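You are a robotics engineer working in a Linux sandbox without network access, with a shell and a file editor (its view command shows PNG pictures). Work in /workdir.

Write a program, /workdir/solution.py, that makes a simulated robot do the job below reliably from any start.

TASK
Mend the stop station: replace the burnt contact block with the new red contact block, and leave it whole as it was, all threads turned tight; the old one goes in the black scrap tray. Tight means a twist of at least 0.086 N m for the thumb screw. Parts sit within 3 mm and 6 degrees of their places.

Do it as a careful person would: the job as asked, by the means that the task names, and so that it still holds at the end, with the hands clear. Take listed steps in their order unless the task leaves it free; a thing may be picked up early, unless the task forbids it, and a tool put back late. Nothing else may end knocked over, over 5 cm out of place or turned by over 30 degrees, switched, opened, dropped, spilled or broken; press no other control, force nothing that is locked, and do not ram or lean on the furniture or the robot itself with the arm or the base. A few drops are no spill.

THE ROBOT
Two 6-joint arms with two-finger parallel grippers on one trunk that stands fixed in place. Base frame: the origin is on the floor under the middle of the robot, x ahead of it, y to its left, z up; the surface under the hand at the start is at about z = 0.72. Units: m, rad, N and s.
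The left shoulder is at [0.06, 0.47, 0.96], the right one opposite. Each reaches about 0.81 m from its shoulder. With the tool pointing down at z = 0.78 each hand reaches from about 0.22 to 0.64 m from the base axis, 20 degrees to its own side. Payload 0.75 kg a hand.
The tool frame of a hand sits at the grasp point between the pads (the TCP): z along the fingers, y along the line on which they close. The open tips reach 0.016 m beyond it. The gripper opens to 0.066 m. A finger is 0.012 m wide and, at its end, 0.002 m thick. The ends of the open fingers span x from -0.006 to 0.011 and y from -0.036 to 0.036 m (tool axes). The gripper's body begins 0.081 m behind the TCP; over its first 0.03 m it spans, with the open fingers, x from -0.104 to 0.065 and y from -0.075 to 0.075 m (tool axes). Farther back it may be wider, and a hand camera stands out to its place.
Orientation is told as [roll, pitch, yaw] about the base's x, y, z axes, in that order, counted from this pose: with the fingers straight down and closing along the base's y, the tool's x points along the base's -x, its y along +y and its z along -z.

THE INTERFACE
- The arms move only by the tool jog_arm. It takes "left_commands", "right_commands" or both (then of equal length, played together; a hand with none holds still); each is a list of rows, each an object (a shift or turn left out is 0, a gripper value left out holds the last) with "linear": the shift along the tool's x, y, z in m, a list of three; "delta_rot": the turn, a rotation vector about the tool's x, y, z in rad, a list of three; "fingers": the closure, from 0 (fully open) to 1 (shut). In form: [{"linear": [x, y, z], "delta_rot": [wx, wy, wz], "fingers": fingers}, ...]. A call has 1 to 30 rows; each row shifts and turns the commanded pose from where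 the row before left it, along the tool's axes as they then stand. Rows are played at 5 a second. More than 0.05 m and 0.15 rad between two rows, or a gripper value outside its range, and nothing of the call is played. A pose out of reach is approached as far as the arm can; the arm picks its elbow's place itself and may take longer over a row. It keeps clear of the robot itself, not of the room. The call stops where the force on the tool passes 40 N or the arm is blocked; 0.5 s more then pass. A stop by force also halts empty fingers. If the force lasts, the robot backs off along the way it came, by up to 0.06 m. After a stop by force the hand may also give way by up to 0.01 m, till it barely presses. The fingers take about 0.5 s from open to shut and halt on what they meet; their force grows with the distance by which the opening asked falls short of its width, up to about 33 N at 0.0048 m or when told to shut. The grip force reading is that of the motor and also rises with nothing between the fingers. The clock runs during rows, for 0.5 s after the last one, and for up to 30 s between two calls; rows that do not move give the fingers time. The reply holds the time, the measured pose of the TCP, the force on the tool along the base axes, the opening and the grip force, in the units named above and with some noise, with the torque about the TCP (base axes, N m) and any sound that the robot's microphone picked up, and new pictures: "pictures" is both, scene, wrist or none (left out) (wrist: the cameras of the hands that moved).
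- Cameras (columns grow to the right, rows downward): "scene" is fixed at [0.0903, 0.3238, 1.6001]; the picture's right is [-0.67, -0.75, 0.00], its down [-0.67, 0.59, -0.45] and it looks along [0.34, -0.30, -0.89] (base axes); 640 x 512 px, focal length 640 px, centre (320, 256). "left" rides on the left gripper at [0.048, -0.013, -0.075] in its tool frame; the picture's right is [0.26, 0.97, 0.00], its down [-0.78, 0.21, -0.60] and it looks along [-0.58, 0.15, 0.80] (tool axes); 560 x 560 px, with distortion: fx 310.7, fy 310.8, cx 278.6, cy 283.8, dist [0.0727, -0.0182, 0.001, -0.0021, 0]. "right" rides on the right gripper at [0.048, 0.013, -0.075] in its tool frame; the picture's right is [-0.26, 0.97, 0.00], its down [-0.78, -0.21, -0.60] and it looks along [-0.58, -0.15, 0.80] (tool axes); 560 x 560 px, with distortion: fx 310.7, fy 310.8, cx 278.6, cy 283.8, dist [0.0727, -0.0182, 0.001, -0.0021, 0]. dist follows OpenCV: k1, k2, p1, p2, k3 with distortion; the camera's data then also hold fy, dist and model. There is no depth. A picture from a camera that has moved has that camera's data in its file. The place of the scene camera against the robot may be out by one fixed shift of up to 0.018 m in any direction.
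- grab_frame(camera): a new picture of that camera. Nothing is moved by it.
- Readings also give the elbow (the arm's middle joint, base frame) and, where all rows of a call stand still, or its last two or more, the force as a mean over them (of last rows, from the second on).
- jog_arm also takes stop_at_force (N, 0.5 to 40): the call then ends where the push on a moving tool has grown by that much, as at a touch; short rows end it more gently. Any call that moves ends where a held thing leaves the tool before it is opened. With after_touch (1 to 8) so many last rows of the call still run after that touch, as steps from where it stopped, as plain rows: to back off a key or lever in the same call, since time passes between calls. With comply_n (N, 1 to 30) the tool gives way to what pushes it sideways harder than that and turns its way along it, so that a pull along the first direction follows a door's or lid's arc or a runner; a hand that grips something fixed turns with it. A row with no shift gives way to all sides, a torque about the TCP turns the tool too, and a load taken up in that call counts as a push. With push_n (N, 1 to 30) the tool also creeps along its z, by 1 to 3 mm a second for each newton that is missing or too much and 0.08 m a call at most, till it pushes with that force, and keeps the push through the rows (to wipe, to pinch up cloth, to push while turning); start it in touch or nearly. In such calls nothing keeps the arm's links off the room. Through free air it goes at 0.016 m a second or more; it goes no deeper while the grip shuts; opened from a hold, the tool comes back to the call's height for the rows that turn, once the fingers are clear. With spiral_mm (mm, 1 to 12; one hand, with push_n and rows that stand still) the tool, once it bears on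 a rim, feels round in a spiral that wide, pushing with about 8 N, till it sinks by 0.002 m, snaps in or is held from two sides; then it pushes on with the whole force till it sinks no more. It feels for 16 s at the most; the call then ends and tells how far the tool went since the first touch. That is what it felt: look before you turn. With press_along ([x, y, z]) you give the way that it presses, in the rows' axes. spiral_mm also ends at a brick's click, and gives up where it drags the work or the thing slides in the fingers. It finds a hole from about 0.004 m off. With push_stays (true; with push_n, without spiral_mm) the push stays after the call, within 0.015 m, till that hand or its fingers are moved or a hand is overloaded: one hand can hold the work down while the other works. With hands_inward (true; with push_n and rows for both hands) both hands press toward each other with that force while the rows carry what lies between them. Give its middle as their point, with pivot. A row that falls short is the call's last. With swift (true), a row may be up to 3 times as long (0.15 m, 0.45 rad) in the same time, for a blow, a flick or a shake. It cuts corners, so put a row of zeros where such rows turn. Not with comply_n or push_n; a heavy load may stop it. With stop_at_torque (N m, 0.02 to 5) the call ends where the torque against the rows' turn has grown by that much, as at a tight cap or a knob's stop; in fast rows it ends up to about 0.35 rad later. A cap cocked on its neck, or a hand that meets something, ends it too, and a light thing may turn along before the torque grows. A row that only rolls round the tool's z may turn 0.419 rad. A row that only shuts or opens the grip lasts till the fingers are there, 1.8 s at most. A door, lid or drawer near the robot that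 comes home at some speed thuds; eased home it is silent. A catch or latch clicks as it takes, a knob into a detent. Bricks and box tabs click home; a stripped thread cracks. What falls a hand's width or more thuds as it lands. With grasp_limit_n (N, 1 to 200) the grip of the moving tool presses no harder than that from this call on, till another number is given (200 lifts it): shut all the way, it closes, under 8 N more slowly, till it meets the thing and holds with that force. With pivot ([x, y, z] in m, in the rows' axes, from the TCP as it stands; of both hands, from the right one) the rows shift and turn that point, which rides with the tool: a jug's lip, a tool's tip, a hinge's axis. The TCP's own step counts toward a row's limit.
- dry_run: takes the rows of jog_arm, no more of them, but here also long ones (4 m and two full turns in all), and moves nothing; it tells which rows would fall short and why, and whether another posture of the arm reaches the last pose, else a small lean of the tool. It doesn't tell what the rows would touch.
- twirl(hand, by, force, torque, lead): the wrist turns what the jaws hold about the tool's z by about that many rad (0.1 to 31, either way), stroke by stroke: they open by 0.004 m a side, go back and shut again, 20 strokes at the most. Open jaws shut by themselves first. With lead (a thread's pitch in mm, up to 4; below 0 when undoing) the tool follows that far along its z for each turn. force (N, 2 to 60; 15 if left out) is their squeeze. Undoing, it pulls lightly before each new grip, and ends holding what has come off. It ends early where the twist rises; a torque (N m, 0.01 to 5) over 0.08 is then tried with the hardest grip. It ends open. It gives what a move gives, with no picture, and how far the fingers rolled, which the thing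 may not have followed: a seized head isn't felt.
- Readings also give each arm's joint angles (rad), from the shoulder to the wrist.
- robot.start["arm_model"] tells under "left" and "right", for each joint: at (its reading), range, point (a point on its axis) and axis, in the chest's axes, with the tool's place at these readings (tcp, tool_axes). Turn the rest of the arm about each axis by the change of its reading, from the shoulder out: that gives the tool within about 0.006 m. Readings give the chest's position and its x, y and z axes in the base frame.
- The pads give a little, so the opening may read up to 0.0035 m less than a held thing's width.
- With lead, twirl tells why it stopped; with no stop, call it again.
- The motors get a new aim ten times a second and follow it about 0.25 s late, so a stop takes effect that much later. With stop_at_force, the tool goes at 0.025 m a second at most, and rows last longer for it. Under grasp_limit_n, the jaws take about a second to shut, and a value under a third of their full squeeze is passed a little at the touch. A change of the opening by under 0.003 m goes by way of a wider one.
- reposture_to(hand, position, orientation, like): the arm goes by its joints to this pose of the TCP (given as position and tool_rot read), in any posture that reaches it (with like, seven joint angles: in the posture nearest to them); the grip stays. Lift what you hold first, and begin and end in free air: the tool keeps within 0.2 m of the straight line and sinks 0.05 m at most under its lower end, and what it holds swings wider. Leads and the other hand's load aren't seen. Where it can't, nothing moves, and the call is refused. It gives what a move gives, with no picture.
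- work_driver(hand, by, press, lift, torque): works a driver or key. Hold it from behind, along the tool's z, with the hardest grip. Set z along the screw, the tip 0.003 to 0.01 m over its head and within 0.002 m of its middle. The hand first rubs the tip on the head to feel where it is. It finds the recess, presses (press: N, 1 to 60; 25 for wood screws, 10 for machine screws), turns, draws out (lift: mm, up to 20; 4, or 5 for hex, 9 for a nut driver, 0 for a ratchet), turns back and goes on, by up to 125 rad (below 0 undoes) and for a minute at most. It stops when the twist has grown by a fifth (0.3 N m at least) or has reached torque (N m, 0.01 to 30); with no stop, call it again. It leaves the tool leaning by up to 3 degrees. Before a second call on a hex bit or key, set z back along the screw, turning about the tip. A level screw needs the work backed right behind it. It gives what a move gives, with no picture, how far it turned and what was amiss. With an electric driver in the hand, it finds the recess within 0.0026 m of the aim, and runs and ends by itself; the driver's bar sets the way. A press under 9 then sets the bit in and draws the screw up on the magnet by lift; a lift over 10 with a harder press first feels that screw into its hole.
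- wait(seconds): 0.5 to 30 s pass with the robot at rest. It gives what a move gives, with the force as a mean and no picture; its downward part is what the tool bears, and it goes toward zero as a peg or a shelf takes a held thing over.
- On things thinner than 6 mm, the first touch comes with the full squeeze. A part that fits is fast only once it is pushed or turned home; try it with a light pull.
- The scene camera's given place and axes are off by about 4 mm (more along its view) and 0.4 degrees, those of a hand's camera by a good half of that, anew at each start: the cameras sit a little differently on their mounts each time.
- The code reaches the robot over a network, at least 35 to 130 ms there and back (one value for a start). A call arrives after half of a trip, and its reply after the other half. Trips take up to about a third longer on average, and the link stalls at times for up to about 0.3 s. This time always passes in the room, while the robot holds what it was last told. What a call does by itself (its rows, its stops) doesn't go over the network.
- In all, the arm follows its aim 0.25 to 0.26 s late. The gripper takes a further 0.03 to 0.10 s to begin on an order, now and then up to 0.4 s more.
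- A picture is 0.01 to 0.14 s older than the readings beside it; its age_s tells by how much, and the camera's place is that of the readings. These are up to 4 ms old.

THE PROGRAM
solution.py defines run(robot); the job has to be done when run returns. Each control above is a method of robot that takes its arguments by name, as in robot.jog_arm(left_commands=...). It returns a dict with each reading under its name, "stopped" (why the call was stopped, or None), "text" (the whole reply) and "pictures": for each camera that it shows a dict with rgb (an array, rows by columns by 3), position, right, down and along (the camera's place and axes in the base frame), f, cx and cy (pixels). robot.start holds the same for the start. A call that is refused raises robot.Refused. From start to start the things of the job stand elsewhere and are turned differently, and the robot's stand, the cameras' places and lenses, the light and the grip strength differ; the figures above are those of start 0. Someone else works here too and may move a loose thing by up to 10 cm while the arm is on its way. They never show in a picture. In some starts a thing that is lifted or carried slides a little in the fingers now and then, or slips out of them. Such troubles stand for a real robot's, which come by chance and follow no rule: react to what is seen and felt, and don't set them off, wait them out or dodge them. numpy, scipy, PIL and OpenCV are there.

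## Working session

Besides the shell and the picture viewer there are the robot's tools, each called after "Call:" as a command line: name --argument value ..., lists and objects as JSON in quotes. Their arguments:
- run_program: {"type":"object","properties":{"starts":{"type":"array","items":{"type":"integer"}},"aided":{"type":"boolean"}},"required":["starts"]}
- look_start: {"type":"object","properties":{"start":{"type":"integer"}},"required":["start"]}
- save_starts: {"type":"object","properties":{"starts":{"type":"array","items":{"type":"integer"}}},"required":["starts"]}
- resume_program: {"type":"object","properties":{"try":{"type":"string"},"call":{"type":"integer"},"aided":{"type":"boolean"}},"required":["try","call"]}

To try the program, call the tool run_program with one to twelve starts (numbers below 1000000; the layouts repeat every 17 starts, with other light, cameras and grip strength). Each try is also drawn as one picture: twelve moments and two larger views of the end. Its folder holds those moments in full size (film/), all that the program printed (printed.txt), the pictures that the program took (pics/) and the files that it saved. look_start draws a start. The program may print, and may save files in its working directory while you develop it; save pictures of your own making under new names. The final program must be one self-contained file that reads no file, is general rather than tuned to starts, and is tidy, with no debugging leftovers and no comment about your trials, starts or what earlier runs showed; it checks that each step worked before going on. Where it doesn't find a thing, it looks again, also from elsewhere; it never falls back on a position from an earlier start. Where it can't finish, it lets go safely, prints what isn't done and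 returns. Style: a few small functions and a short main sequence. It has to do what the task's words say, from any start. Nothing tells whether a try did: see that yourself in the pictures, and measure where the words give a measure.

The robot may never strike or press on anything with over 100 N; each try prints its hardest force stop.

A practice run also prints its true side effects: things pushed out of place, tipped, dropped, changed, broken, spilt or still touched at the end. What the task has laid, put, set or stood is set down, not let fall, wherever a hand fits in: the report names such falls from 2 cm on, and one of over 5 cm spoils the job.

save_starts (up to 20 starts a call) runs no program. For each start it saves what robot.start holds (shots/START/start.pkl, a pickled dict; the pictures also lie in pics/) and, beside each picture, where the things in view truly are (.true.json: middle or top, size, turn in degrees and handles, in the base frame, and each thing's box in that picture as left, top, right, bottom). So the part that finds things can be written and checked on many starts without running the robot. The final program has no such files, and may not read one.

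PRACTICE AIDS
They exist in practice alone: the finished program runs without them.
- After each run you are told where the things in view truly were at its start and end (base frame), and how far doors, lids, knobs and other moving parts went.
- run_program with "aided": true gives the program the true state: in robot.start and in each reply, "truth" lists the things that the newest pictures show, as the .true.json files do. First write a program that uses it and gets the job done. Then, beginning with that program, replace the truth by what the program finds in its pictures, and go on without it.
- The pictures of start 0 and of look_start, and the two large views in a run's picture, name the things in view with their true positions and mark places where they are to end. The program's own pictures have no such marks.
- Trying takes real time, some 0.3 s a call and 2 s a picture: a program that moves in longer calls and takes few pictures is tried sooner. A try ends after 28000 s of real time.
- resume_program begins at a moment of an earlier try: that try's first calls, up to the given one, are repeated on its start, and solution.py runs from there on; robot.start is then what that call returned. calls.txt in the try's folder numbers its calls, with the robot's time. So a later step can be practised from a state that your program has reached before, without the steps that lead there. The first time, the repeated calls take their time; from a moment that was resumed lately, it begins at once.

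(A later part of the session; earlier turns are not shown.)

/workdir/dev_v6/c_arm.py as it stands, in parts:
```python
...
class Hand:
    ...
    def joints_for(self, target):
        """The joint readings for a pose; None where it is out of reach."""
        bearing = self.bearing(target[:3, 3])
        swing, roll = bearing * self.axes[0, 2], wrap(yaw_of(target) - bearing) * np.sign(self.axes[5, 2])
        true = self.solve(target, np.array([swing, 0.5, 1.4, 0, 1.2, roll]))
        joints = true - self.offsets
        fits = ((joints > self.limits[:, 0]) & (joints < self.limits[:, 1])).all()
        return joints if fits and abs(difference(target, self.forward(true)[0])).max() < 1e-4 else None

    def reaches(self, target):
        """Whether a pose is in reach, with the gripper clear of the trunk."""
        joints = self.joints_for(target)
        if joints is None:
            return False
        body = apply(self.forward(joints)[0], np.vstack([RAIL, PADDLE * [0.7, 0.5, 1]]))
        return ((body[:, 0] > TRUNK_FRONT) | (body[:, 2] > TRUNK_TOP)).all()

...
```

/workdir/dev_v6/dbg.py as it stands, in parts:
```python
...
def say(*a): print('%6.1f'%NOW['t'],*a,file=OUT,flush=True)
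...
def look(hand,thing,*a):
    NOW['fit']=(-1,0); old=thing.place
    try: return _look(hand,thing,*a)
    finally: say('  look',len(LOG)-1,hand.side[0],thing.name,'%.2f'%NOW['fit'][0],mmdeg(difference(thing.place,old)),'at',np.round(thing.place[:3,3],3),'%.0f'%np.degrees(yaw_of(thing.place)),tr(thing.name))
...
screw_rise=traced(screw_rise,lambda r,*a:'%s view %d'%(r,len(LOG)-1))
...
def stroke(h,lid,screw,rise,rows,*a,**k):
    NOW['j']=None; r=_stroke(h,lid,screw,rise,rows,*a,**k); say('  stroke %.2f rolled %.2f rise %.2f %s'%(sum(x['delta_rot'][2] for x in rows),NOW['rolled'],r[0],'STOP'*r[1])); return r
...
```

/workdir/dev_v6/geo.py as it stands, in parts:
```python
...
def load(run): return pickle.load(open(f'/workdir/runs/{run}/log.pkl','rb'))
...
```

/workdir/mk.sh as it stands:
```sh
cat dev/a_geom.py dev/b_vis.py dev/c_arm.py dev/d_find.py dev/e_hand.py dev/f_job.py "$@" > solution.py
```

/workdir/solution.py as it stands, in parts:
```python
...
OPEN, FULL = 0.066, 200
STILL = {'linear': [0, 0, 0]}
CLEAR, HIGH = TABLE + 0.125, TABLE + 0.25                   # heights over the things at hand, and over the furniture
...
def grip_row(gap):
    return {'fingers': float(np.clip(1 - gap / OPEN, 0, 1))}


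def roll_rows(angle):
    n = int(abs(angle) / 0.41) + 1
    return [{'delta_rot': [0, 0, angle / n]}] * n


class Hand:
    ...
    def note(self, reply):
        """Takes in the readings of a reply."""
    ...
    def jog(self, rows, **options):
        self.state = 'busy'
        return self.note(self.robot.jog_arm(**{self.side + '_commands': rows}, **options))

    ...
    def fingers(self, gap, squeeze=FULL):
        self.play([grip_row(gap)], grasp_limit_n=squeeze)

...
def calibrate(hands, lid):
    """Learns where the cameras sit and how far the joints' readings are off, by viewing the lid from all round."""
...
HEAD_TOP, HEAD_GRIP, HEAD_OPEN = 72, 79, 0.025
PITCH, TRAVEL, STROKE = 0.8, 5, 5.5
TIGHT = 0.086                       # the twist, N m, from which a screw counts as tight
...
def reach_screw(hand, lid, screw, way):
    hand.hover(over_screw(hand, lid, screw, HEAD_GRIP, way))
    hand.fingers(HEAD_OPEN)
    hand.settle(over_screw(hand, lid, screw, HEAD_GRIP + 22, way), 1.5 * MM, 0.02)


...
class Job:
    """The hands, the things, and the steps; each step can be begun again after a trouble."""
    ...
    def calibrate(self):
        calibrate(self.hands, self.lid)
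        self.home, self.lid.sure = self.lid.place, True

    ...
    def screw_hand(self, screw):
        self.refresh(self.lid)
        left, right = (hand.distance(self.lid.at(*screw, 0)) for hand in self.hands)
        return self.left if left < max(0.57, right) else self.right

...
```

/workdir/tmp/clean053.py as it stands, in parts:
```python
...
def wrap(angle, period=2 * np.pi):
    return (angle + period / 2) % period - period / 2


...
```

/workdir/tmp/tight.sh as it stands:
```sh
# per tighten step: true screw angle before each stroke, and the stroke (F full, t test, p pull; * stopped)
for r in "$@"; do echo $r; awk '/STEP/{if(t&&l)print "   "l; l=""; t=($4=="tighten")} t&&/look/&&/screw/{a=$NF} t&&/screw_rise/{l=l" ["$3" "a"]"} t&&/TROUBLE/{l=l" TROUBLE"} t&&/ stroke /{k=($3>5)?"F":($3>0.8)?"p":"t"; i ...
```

```bash
cd /workdir; cat > tmp/probe.py <<'E'


def run(robot):
    now = robot.start
    robot.start = pickle.load(open('/workdir/shots/1021/start.pkl', 'rb'))
    job = Job(robot)
    for h in job.hands:
        h.note(now)
    try:
        job.calibrate()
        for screw in [(95, 26), (95, -26)]:
            say('STEP 0 tighten', screw)
            hand, lid = job.screw_hand(screw), job.lid
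            rise = np.clip(screw_rise(hand, lid, screw), 0, TRAVEL)
            reach_screw(hand, lid, screw, 1)
            for k in range(2):
                stroke(hand, lid, screw, rise, roll_rows(0.035) * 14, stop_at_torque=1.1 * TIGHT)
            for k in range(2):
                stroke(hand, lid, screw, rise, roll_rows(0.15) * 10)
            look(hand, lid)
            for k in range(5):
                hand.jog([grip_row(0)] + roll_rows(-0.15) * 1 + [STILL], grasp_limit_n=FULL); hand.fingers(HEAD_OPEN)
                look(hand, lid)
            for k in range(6):
                stroke(hand, lid, screw, rise, roll_rows(0.035) * 14, stop_at_torque=1.1 * TIGHT)
            look(hand, lid)
            hand.rise(CLEAR)
    except Exception:
        say(traceback.format_exc())
E
sh mk.sh dev/dbg.py tmp/probe.py; tail -3 solution.py
```

```text
            hand.rise(CLEAR)
    except Exception:
        say(traceback.format_exc())
```

Call:
resume_program --try "053_start1021" --call 989 --aided true

```text
start 1021: the program ran to its end; ended at 1889 s after 19 calls; force stops 1, the hardest at 40 N; side effects: none; picture: runs/056_start1021/film.png
truly, at the start (base frame, m): stop station base middle [0.351, 0.075, 0.741], turned -73.0 degrees; stop station lid middle [0.353, 0.066, 0.764], turned -73.0 degrees; red contact block middle [0.461, 0.065, 0.735], turned -133.0 degrees; red button head middle [0.339, 0.114, 0.789], turned -73.0 degrees; green button head middle [0.353, 0.066, 0.784], turned -73.0 degrees; blue button head middle [0.368, 0.018, 0.784], turned -73.0 degrees; thumb screw middle [0.301, 0.15, 0.762], turned -73.0 degrees; thumb screw middle [0.351, 0.165, 0.762], turned -73.0 degrees; thumb screw middle [0.355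, -0.032, 0.762], turned -73.0 degrees; thumb screw middle [0.405, -0.017, 0.762], turned -73.0 degrees; black scrap tray top [0.41, -0.149, 0.724], turned -157.0 degrees; screw stand middle [0.42, 0.245, 0.744], turned -90.0 degrees; black scrap tray middle [0.41, -0.149, 0.732], turned -157.0 degrees; circuit board middle [0.58, 0.18, 0.729], turned -86.0 degrees; test button middle [0.592, 0.01, 0.772], slid to -0.0 (shut 0.0, open 0.004); flash button middle [0.592, -0.04, 0.772], slid to -0.0 (shut 0.0, open 0.004)
truly, at the end (base frame, m): stop station base middle [0.328, 0.082, 0.741], turned -85.0 degrees; white shield plate middle [0.306, 0.068, 0.77], turned -86.0 degrees; stop station lid middle [0.326, 0.063, 0.774], turned -86.0 degrees; red button head middle [0.325, 0.114, 0.798], turned -87.0 degrees; green button head middle [0.328, 0.064, 0.793], turned -86.0 degrees; blue button head middle [0.332, 0.014, 0.794], turned -86.0 degrees; thumb screw middle [0.293, 0.156, 0.773], turned 80.0 degrees; thumb screw middle [0.307, -0.033, 0.778], turned -72.0 degrees; thumb screw middle [0.358, -0.03, 0.772], turned 84.0 degrees; burnt contact block middle [0.41, -0.147, 0.739], turned 133.0 degrees; black scrap tray top [0.411, -0.148, 0.724], turned -157.0 degrees; screw stand middle [0.42, 0.245, 0.744], turned -90.0 degrees; black scrap tray middle [0.411, -0.148, 0.732], turned -157.0 degrees; test button middle [0.592, 0.01, 0.772], slid to -0.0 (shut 0.0, open 0.004); flash button middle [0.592, -0.04, 0.772], slid to -0.0 (shut 0.0, open 0.004); circuit board middle [0.58, 0.18, 0.729], turned -86.0 degrees
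truly, parts that move: test button slides from 0 (shut) to 4 (open) mm: -0 at the start, -0 to -0 on the way, -0 at the end; flash button slides from 0 (shut) to 4 (open) mm: -0 at the start, -0 to -0 on the way, -0 at the end; tester lid clamp turns from 0 (shut) to 90 (open) degrees: 90 at the start, 90 to 90 on the way, 90 at the end; tester lid turns from 0 (shut) to 100 (open) degrees: -0 at the start, -0 to -0 on the way, -0 at the end; sprung pin bed slides from 0 (shut) to 1 (open) mm: -0 at the start, -0 to -0 on the way, -0 at the end
```

```bash
cd /workdir; ls runs | tail -5; cat runs/056_start1021/log.txt | cut -c1-220 | head -60; cat runs/056_start1021/printed.txt; head -5 runs/056_start1021/calls.txt; tail -25 runs/056_start1021/calls.txt
```

```text
053_start1024
053_start1025
053_start1026
054_start1015
056_start1021
1827.2     ! left  stopped in row 7 (left hand): the force on the tool passed its limit at 40 N (the readings are from after the 
1827.2     ! right  stopped in row 7 (left hand): the force on the tool passed its limit at 40 N (the readings are from after the 
1853.9   spot scene lid 0  
1867.1   spot 0 lid 0.9377469118691991 (array([0.319, 0.049, 0.727]), -85) true [0.326, 0.063, 0.774] -86.0 tilt 8 screw 166
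1872.9   true_mount 0.98 [-0.1 -1.3 -1.6]
1872.9   spot 1 lid 0.9544165558558892 (array([0.319, 0.049, 0.727]), -85) true [0.326, 0.063, 0.774] -86.0 tilt 8 screw 166
1872.9   fit_joints 1 [-0.   0.8  0.8 -7.4 -1.6  0.5] [-0. -0. -0.  0.  0. -0.]
1876.0   true_mount 0.92 [ 0.2  0.1 -0.4]
1876.0   spot 2 lid 0.981786219481211 (array([0.365, 0.098, 0.707]), -84) true [0.326, 0.063, 0.774] -86.0 tilt 8 screw 12
1876.0   fit_joints 0 [ 0.3  0.7  0.3 -1.7  1.3 -2.5] [-0. -0. -0. -0.  0.  0.]
1881.2   true_mount 1.00 [0.  0.  0.1]
1881.2   spot 3 lid 0.9622344615240349 (array([0.317, 0.065, 0.72 ]), -87) true [0.326, 0.063, 0.774] -86.0 tilt 8 screw 166
1881.2   fit_joints 0 [ 0.5  0.8  0.1 -1.8  1.4 -1.4] [ 0. -0.  0. -0.  0. -0.]
1885.2   true_mount 1.00 [-0.  -0.  -0.1]
1885.2   spot 4 lid 0.9307113222846791 (array([0.315, 0.064, 0.721]), -86) true [0.326, 0.063, 0.774] -86.0 tilt 8 screw 166
1885.2   fit_joints 0 [ 0.7  0.7  0.3 -1.6  1.4 -2.1] [-0.  0.  0. -0. -0.  0.]
1889.4   true_mount 0.92 [ 0.  -0.  -0.1]
1889.4   spot 5 lid 0.9314660113057577 (array([0.312, 0.064, 0.72 ]), -87) true [0.326, 0.063, 0.774] -86.0 tilt 8 screw 12
1889.4   fit_joints 0 [ 0.9  0.7  0.3 -1.6  1.5 -2. ] [-0.  0.  0.  0. -0.  0.]
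1889.4 TROUBLE the left camera could not be calibrated | gaps (0.0658, 0.0659)
1889.4 Traceback (most recent call last):
  File "solution.py", line 1534, in run
    job.calibrate()
    ~~~~~~~~~~~~~^^
  File "solution.py", line 1076, in calibrate
    calibrate(self.hands, self.lid)
    ~~~~~~~~~^^^^^^^^^^^^^^^^^^^^^^
  File "solution.py", line 755, in calibrate
    raise Trouble(f'the {hand.side} camera could not be calibrated')
<run_path>.Trouble: the left camera could not be calibrated

1 2.7 s jog_arm
2 6.1 s jog_arm
3 6.1 s grab_frame
4 15.3 s jog_arm
5 18.9 s jog_arm
984 1819.7 s jog_arm
985 1821.5 s jog_arm
986 1822.4 s jog_arm
987 1824.2 s jog_arm
988 1825.4 s jog_arm
989 1827.2 s jog_arm
990 1832.1 s jog_arm
991 1838.6 s jog_arm
992 1845.2 s jog_arm
993 1851.8 s jog_arm
994 1853.9 s jog_arm
995 1854.0 s grab_frame
996 1866.1 s jog_arm
997 1867.1 s jog_arm
998 1871.2 s jog_arm
999 1872.0 s jog_arm
1000 1872.9 s jog_arm
1001 1875.0 s jog_arm
1002 1876.0 s jog_arm
1003 1880.2 s jog_arm
1004 1881.2 s jog_arm
1005 1884.2 s jog_arm
1006 1885.2 s jog_arm
1007 1888.4 s jog_arm
1008 1889.4 s jog_arm
```

View /workdir/runs/056_start1021/film.png

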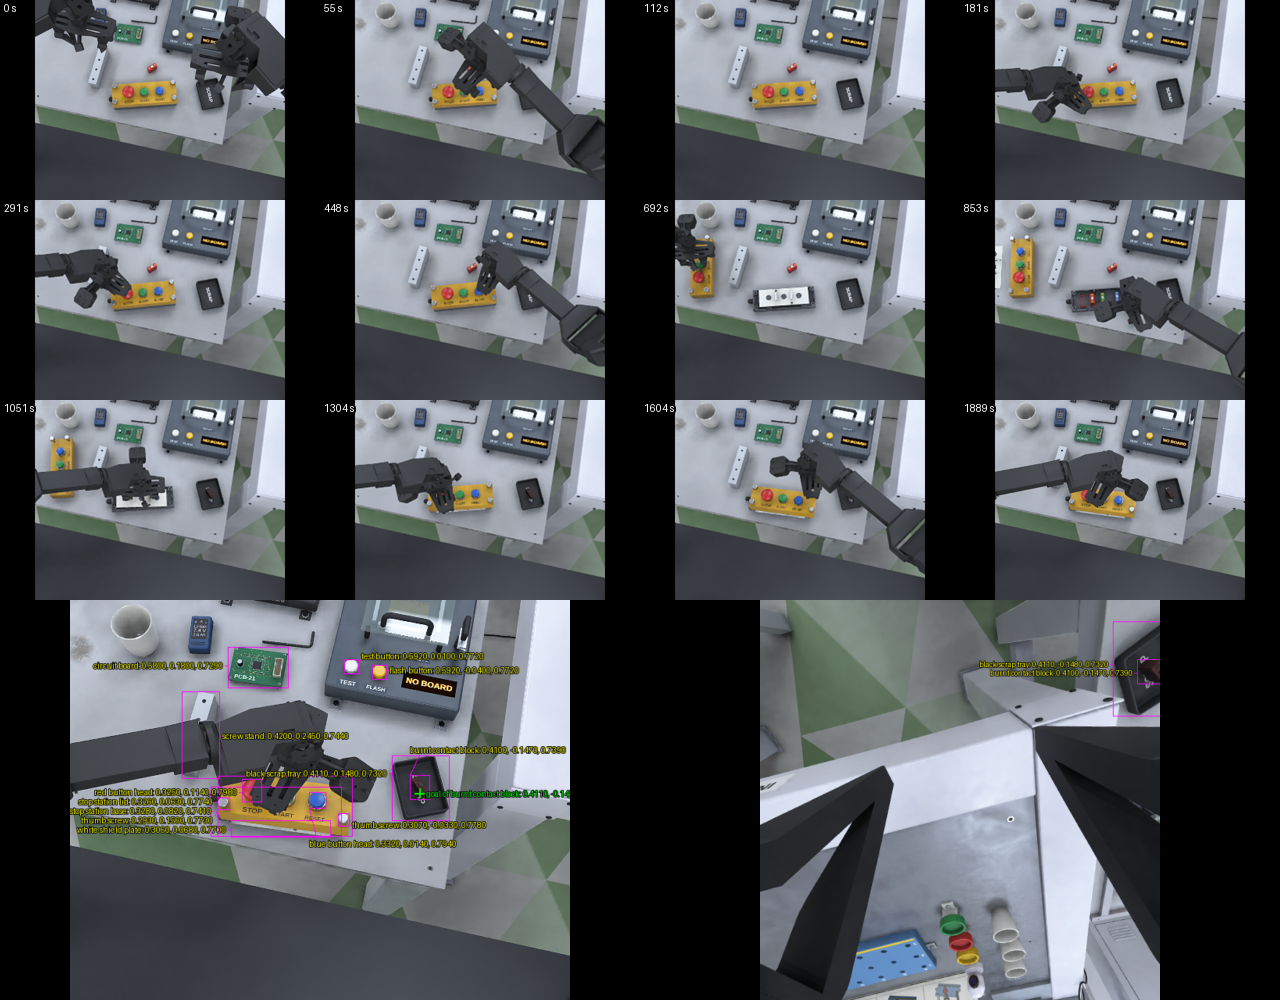

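View /workdir/runs/053_start1021/film.png

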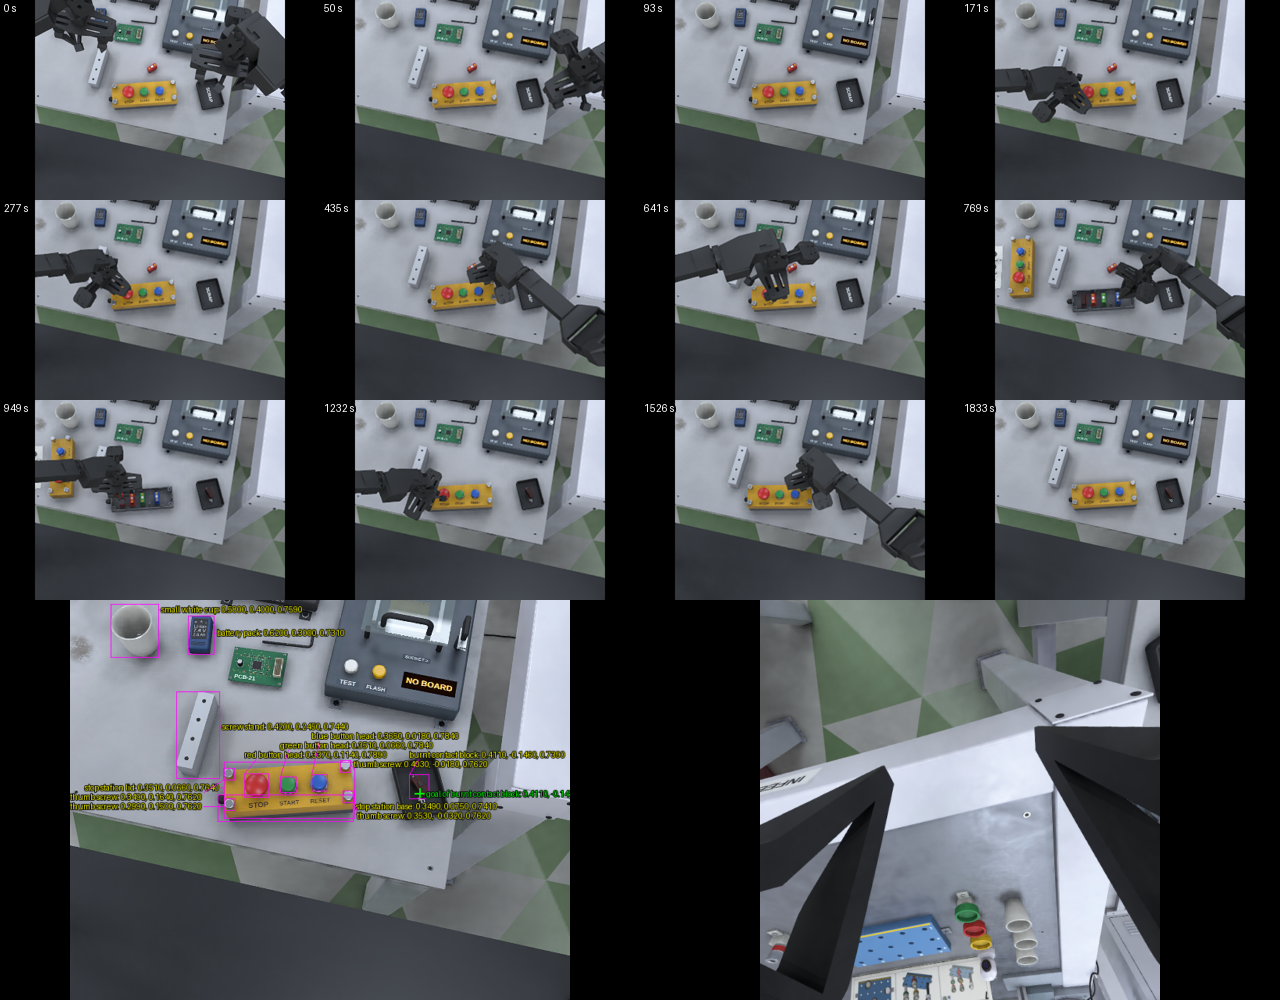

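```bash
cd /workdir; python3 - <<'E'
import glob,os
L=[l.split() for l in open('runs/053_start1021/calls.txt')]
pics={int(os.path.basename(p)[:3]):os.path.basename(p)[4:-4] for p in glob.glob('runs/053_start1021/pics/*.png')}
t=[float(l[1]) for l in L]
out=''
for i in range(1,len(L)):
    n=int(L[i][0])
    if n>=640:
        out+=('\n%d %s t=%.0f:'%(n,pics[n],t[i]) if n in pics else ' %.1f'%(t[i]-t[i-1]))
print(out)
E
cat runs/053_start1021/pics/8*_right.json | head -30
```

```text
 4.1
641 left t=1174: 5.3 4.2 1.0
645 left t=1186: 0.8 0.8
648 left t=1191: 4.0 1.0 0.9 0.9 0.8 0.8 0.7 6.5 4.2 0.9 1.0 0.8 0.8 0.7 0.8 4.8 4.1 1.0 6.7 1.7 1.0
670 left t=1240: 3.9 1.0 2.4 1.5
675 left t=1250: 2.5 2.0 0.9 3.2
680 left t=1260: 1.0 4.3 1.0 1.0 0.9 1.0 3.1 0.8 1.0
690 left t=1276: 1.2 6.6 1.0 0.9 1.0 0.8 0.8
698 left t=1288: 0.8 1.0
701 left t=1292: 0.7 1.0 0.8 0.7 4.8
707 left t=1304: 0.9 0.9 0.8 0.8 5.7 4.2 1.0
715 left t=1323: 4.1 1.0 5.3 4.2 1.0 1.1 1.0
723 left t=1342: 0.8 0.8 4.8
727 left t=1352: 1.0 6.4
730 left t=1364: 1.0 1.1
733 left t=1366: 1.0 0.8
736 left t=1374: 1.8 1.0 5.2 4.0 0.9 2.1
743 left t=1390: 0.9 2.6 1.9 1.0
748 left t=1399: 1.5 1.0 6.6 1.1 1.0 1.0 0.9 1.2 1.6
758 left t=1418: 6.6 1.5 0.9 1.0 1.4 2.5 1.0 1.4
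767 left t=1436: 1.8 1.3 1.0 0.8 0.7
773 left t=1446: 4.3 0.9
776 left t=1452: 0.8 0.8
779 left t=1455: 0.8 6.0 4.3 1.0 1.5 0.9 1.4
787 left t=1472: 1.1 0.8
790 left t=1474: 4.7 4.2 1.0 4.5 4.1 1.0 1.4
798 left t=1497: 0.8 4.7
801 left t=1506: 1.0 1.0
804 left t=1509: 0.8 1.0
807 left t=1515: 4.2 0.9 1.1 0.8 0.8 1.3 0.8
815 left t=1526: 0.7 6.8 1.8 0.9 1.1 1.1
822 right t=1540: 0.8 0.8 4.8 4.1
827 right t=1552: 1.1 0.7 0.8 1.4 0.7 1.0 0.8 5.9
836 right t=1566: 1.0 1.5 1.7 1.0 1.4 1.3 1.0
844 right t=1576: 4.6 3.4 1.0 3.3 1.5 1.0 2.6 2.0 1.0
854 right t=1598: 1.5 1.2
857 right t=1603: 1.5 0.9 1.0 1.4 3.1
863 right t=1618: 4.6 6.5 0.8 1.0 0.8 0.8
870 right t=1633: 1.1 1.8 1.0 1.3 0.8 1.0 0.7 1.0 2.4 1.6
881 right t=1647: 0.9 0.9 4.7 4.0 1.0 1.1 1.0
889 right t=1662: 0.8 4.6 4.3 1.0 1.3 0.8 1.2 0.7 5.2
899 right t=1686: 0.9 6.1 4.2 1.0 1.1 0.7 4.4 4.2 0.9
909 right t=1710: 1.0 1.8
912 right t=1714: 1.3 0.8
915 right t=1717: 6.0 4.0 0.9 1.3 0.8 1.0
922 right t=1732: 4.4 1.8 0.9 4.6 4.1 1.0 0.9 0.8 0.9 0.8
933 left t=1753: 0.9 0.8 4.0 1.7 1.0 2.0 2.0
941 left t=1766: 1.3 0.9 0.8 4.1 1.5 1.0 2.5
949 left t=1780: 1.0 1.6 1.6 1.1 2.0 1.0
956 left t=1789: 1.0 1.3 4.4 0.9 0.8 1.0
963 left t=1800: 0.8 0.7 0.8
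967 left t=1803: 1.7 0.7 0.8 1.0
972 left t=1808: 0.7 0.8 0.9 1.2 1.7 1.6 1.2 0.9 1.8
982 left t=1820: 2.1 1.0 1.8 0.9 1.8 1.6
989 left t=1833:
{"position": [0.4295, -0.0384, 0.8951], "right": [-0.7126, -0.7007, -0.0347], "down": [-0.5987, 0.5817, 0.5505], "along": [-0.3656, 0.4131, -0.8341], "f": 310.7, "cx": 278.6, "cy": 283.8, "fy": 310.8, "dist": [0.0727, -0.0182, 0.001, -0.0021, 0], "model": "radial", "age_s": 0.039}{"position": [0.4311, 0.016, 0.8952], "right": [0.3065, -0.9516, 0.0226], "down": [-0.8032, -0.2458, 0.5425], "along": [-0.5108, -0.1844, -0.8397], "f": 310.7, "cx": 278.6, "cy": 283.8, "fy": 310.8, "dist": [0.0727, -0.0182, 0.001, -0.0021, 0], "model": "radial", "age_s": 0.039}{"position": [0.4299, 0.0165, 0.877], "right": [0.3067, -0.9515, 0.0256], "down": [-0.8015, -0.2437, 0.5461], "along": [-0.5133, -0.188, -0.8374], "f": 310.7, "cx": 278.6, "cy": 283.8, "fy": 310.8, "dist": [0.0727, -0.0182, 0.001, -0.0021, 0], "model": "radial", "age_s": 0.031}{"position": [0.4316, 0.0169, 0.8791], "right": [0.316, -0.9484, 0.0261], "down": [-0.801, -0.2519, 0.5432], "along": [-0.5086, -0.1926, -0.8392], "f": 310.7, "cx": 278.6, "cy": 283.8, "fy": 310.8, "dist": [0.0727, -0.0182, 0.001, -0.0021, 0], "model": "radial", "age_s": 0.032}{"position": [0.4301, 0.0162, 0.8754], "right": [0.3144, -0.9489, 0.0263], "down": [-0.7966, -0.2487, 0.5509], "along": [-0.5163, -0.1942, -0.8341], "f": 310.7, "cx": 278.6, "cy": 283.8, "fy": 310.8, "dist": [0.0727, -0.0182, 0.001, -0.0021, 0], "model": "radial", "age_s": 0.03}{"position": [0.4303, 0.0168, 0.8767], "right": [0.3158, -0.9485, 0.0259], "down": [-0.7959, -0.2499, 0.5515], "along": [-0.5166, -0.1948, -0.8337], "f": 310.7, "cx": 278.6, "cy": 283.8, "fy": 310.8, "dist": [0.0727, -0.0182, 0.001, -0.0021, 0], "model": "radial",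 "age_s": 0.033}{"position": [0.4303, 0.0145, 0.8749], "right": [0.3116, -0.9496, 0.0338], "down": [-0.7984, -0.2423, 0.5512], "along": [-0.5152, -0.1988, -0.8337], "f": 310.7, "cx": 278.6, "cy": 283.8, "fy": 310.8, "dist": [0.0727, -0.0182, 0.001, -0.0021, 0], "model": "radial", "age_s": 0.032}{"position": [0.429, 0.0137, 0.8726], "right": [0.311, -0.9499, 0.0292], "down": [-0.7995, -0.2449, 0.5484], "along": [-0.5138, -0.194, -0.8357], "f": 310.7, "cx": 278.6, "cy": 283.8, "fy": 310.8, "dist": [0.0727, -0.0182, 0.001, -0.0021, 0], "model": "radial", "age_s": 0.014}{"position": [0.4283, 0.015, 0.8747], "right": [0.3117, -0.9498, 0.0269], "down": [-0.797, -0.2458, 0.5518], "along": [-0.5175, -0.1935, -0.8336], "f": 310.7, "cx": 278.6, "cy": 283.8, "fy": 310.8, "dist": [0.0727, -0.0182, 0.001, -0.0021, 0], "model": "radial", "age_s": 0.025}{"position": [0.4271, 0.012, 0.8712], "right": [0.3143, -0.9488, 0.0303], "down": [-0.7956, -0.2459, 0.5537], "along": [-0.5179, -0.1981, -0.8321], "f": 310.7, "cx": 278.6, "cy": 283.8, "fy": 310.8, "dist": [0.0727, -0.0182, 0.001, -0.0021, 0], "model": "radial", "age_s": 0.021}{"position": [0.4285, 0.0126, 0.8767], "right": [0.3082, -0.951, 0.0268], "down": [-0.8031, -0.2451, 0.5433], "along": [-0.51, -0.189, -0.8391], "f": 310.7, "cx": 278.6, "cy": 283.8, "fy": 310.8, "dist": [0.0727, -0.0182, 0.001, -0.0021, 0], "model": "radial", "age_s": 0.033}
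```

```bash
cd /workdir; ls runs/053_start1021/pics/*.png | wc -l; ls runs/053_start1021/pics/*.png | sed 's/.*\///' | sort -n | tail -60 | tr '\n' ' '; python3 - <<'E'
import glob,os,cv2,numpy as np
fs=sorted(glob.glob('runs/053_start1021/pics/*_right.png'),key=lambda p:int(os.path.basename(p).split('_')[0]))
fs=[f for f in fs if 815<=int(os.path.basename(f).split('_')[0])<=895]
tiles=[]
for f in fs:
    im=cv2.imread(f)[230:530,130:430].copy(); cv2.putText(im,os.path.basename(f)[:4],(5,20),0,.7,(0,0,255),2); tiles.append(im)
while len(tiles)%4: tiles.append(tiles[0]*0)
cv2.imwrite('tmp/m.png',np.vstack([np.hstack(tiles[i:i+4]) for i in range(0,len(tiles),4)]))
E
```

```text
173
675_left.png 680_left.png 690_left.png 698_left.png 701_left.png 707_left.png 715_left.png 723_left.png 727_left.png 730_left.png 733_left.png 736_left.png 743_left.png 748_left.png 758_left.png 767_left.png 773_left.png 776_left.png 779_left.png 787_left.png 790_left.png 798_left.png 801_left.png 804_left.png 807_left.png 815_left.png 822_right.png 827_right.png 836_right.png 844_right.png 854_right.png 857_right.png 863_right.png 870_right.png 881_right.png 889_right.png 899_right.png 909_right.png 912_right.png 915_right.png 922_right.png 933_left.png 941_left.png 949_left.png 956_left.png 963_left.png 967_left.png 972_left.png 982_left.png 989_left.png 992_left.png 1002_left.png 1005_left.png 1011_left.png 1014_left.png 1022_left.png 1027_left.png 1032_left.png 1040_left.png 1049_left.png 
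```

View /workdir/tmp/m.png

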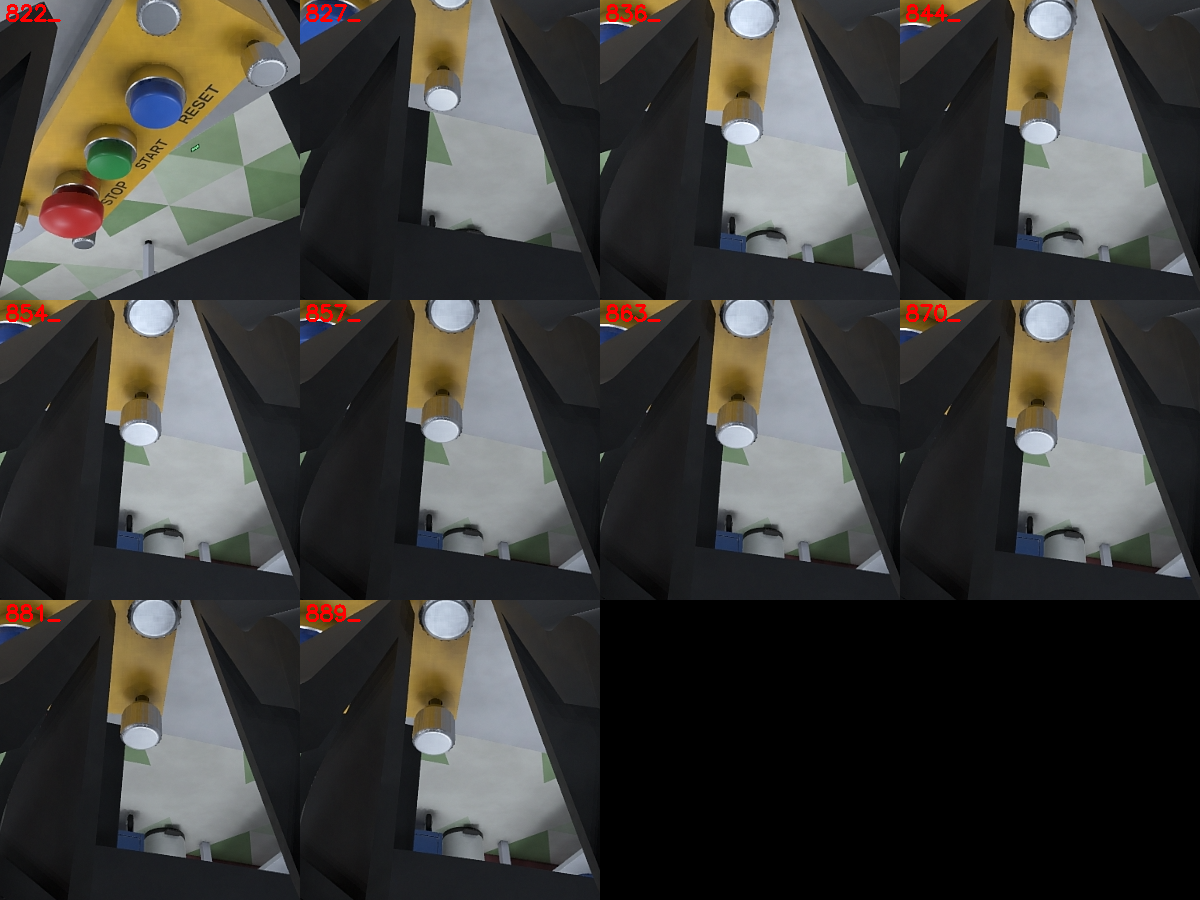

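```bash
cd /workdir; python3 - <<'E'
import glob,os
L=[l.split() for l in open('runs/053_start1021/calls.txt')]
t=[float(l[1]) for l in L]
print(' '.join('%s:%.1f'%(L[i][0],t[i]-t[i-1]) for i in range(752,872)))
E
cat tmp/tight.sh >/dev/null; for r in runs/04[0-9]_start* runs/05[0-2]_start*; do [ -f $r/log.txt ] && grep -q "screw -\?[0-9]" $r/log.txt && echo $r; done
```

```text
753:1.0 754:1.0 755:0.9 756:1.2 757:1.6 758:3.9 759:6.6 760:1.5 761:0.9 762:1.0 763:1.4 764:2.5 765:1.0 766:1.4 767:0.9 768:1.8 769:1.3 770:1.0 771:0.8 772:0.7 773:4.4 774:4.3 775:0.9 776:1.3 777:0.8 778:0.8 779:1.3 780:0.8 781:6.0 782:4.3 783:1.0 784:1.5 785:0.9 786:1.4 787:0.8 788:1.1 789:0.8 790:0.8 791:4.7 792:4.2 793:1.0 794:4.5 795:4.1 796:1.0 797:1.4 798:1.4 799:0.8 800:4.7 801:4.2 802:1.0 803:1.0 804:0.8 805:0.8 806:1.0 807:4.1 808:4.2 809:0.9 810:1.1 811:0.8 812:0.8 813:1.3 814:0.8 815:1.4 816:0.7 817:6.8 818:1.8 819:0.9 820:1.1 821:1.1 822:1.5 823:0.8 824:0.8 825:4.8 826:4.1 827:1.0 828:1.1 829:0.7 830:0.8 831:1.4 832:0.7 833:1.0 834:0.8 835:5.9 836:1.8 837:1.0 838:1.5 839:1.7 840:1.0 841:1.4 842:1.3 843:1.0 844:0.8 845:4.6 846:3.4 847:1.0 848:3.3 849:1.5 850:1.0 851:2.6 852:2.0 853:1.0 854:1.7 855:1.5 856:1.2 857:2.6 858:1.5 859:0.9 860:1.0 861:1.4 862:3.1 863:6.6 864:4.6 865:6.5 866:0.8 867:1.0 868:0.8 869:0.8 870:1.0 871:1.1 872:1.8
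runs/040_start268
runs/042_start268
runs/045_start268
runs/050_start1004
runs/050_start1007
runs/050_start1008
runs/051_start1006
runs/051_start1007
runs/052_start1004
runs/052_start1006
runs/052_start1007
runs/052_start1010
```

```bash
cd /workdir; python3 - <<'E'
p='dev/c_arm.py'; s=open(p).read()
def sub(a,b):
    global s
    assert s.count(a)==1,a
    s=s.replace(a,b)
sub('''        """The joint readings for a pose; None where it is out of reach."""''','''        """The joint readings for a pose; None where it is out of reach, the wrist's roll aside."""''')
sub('''        joints = true - self.offsets
        fits = ((joints > self.limits[:, 0]) & (joints < self.limits[:, 1])).all()
''','''        joints = true - self.offsets
        joints[5] = np.clip(wrap(joints[5]), *self.limits[5])
        fits = ((joints >= self.limits[:, 0]) & (joints <= self.limits[:, 1])).all()
''')
sub('''        """Whether a pose is in reach, with the gripper clear of the trunk."""
        joints = self.joints_for(target)
        if joints is None:
''','''        """Whether a pose is in reach, with some roll to spare and the gripper clear of the trunk."""
        joints = self.joints_for(target)
        if joints is None or abs(joints[5]) > self.limits[5, 1] - 0.1:
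''')
sub('''None where it is out of reach, the wrist's roll aside."""''','''None where it is out of reach. The wrist rolls as far as it may."""''')
open(p,'w').write(s)
E
sh mk.sh dev/dbg.py; awk 'length>120' dev/[a-f]_*.py | wc -l
```

```text
0
```

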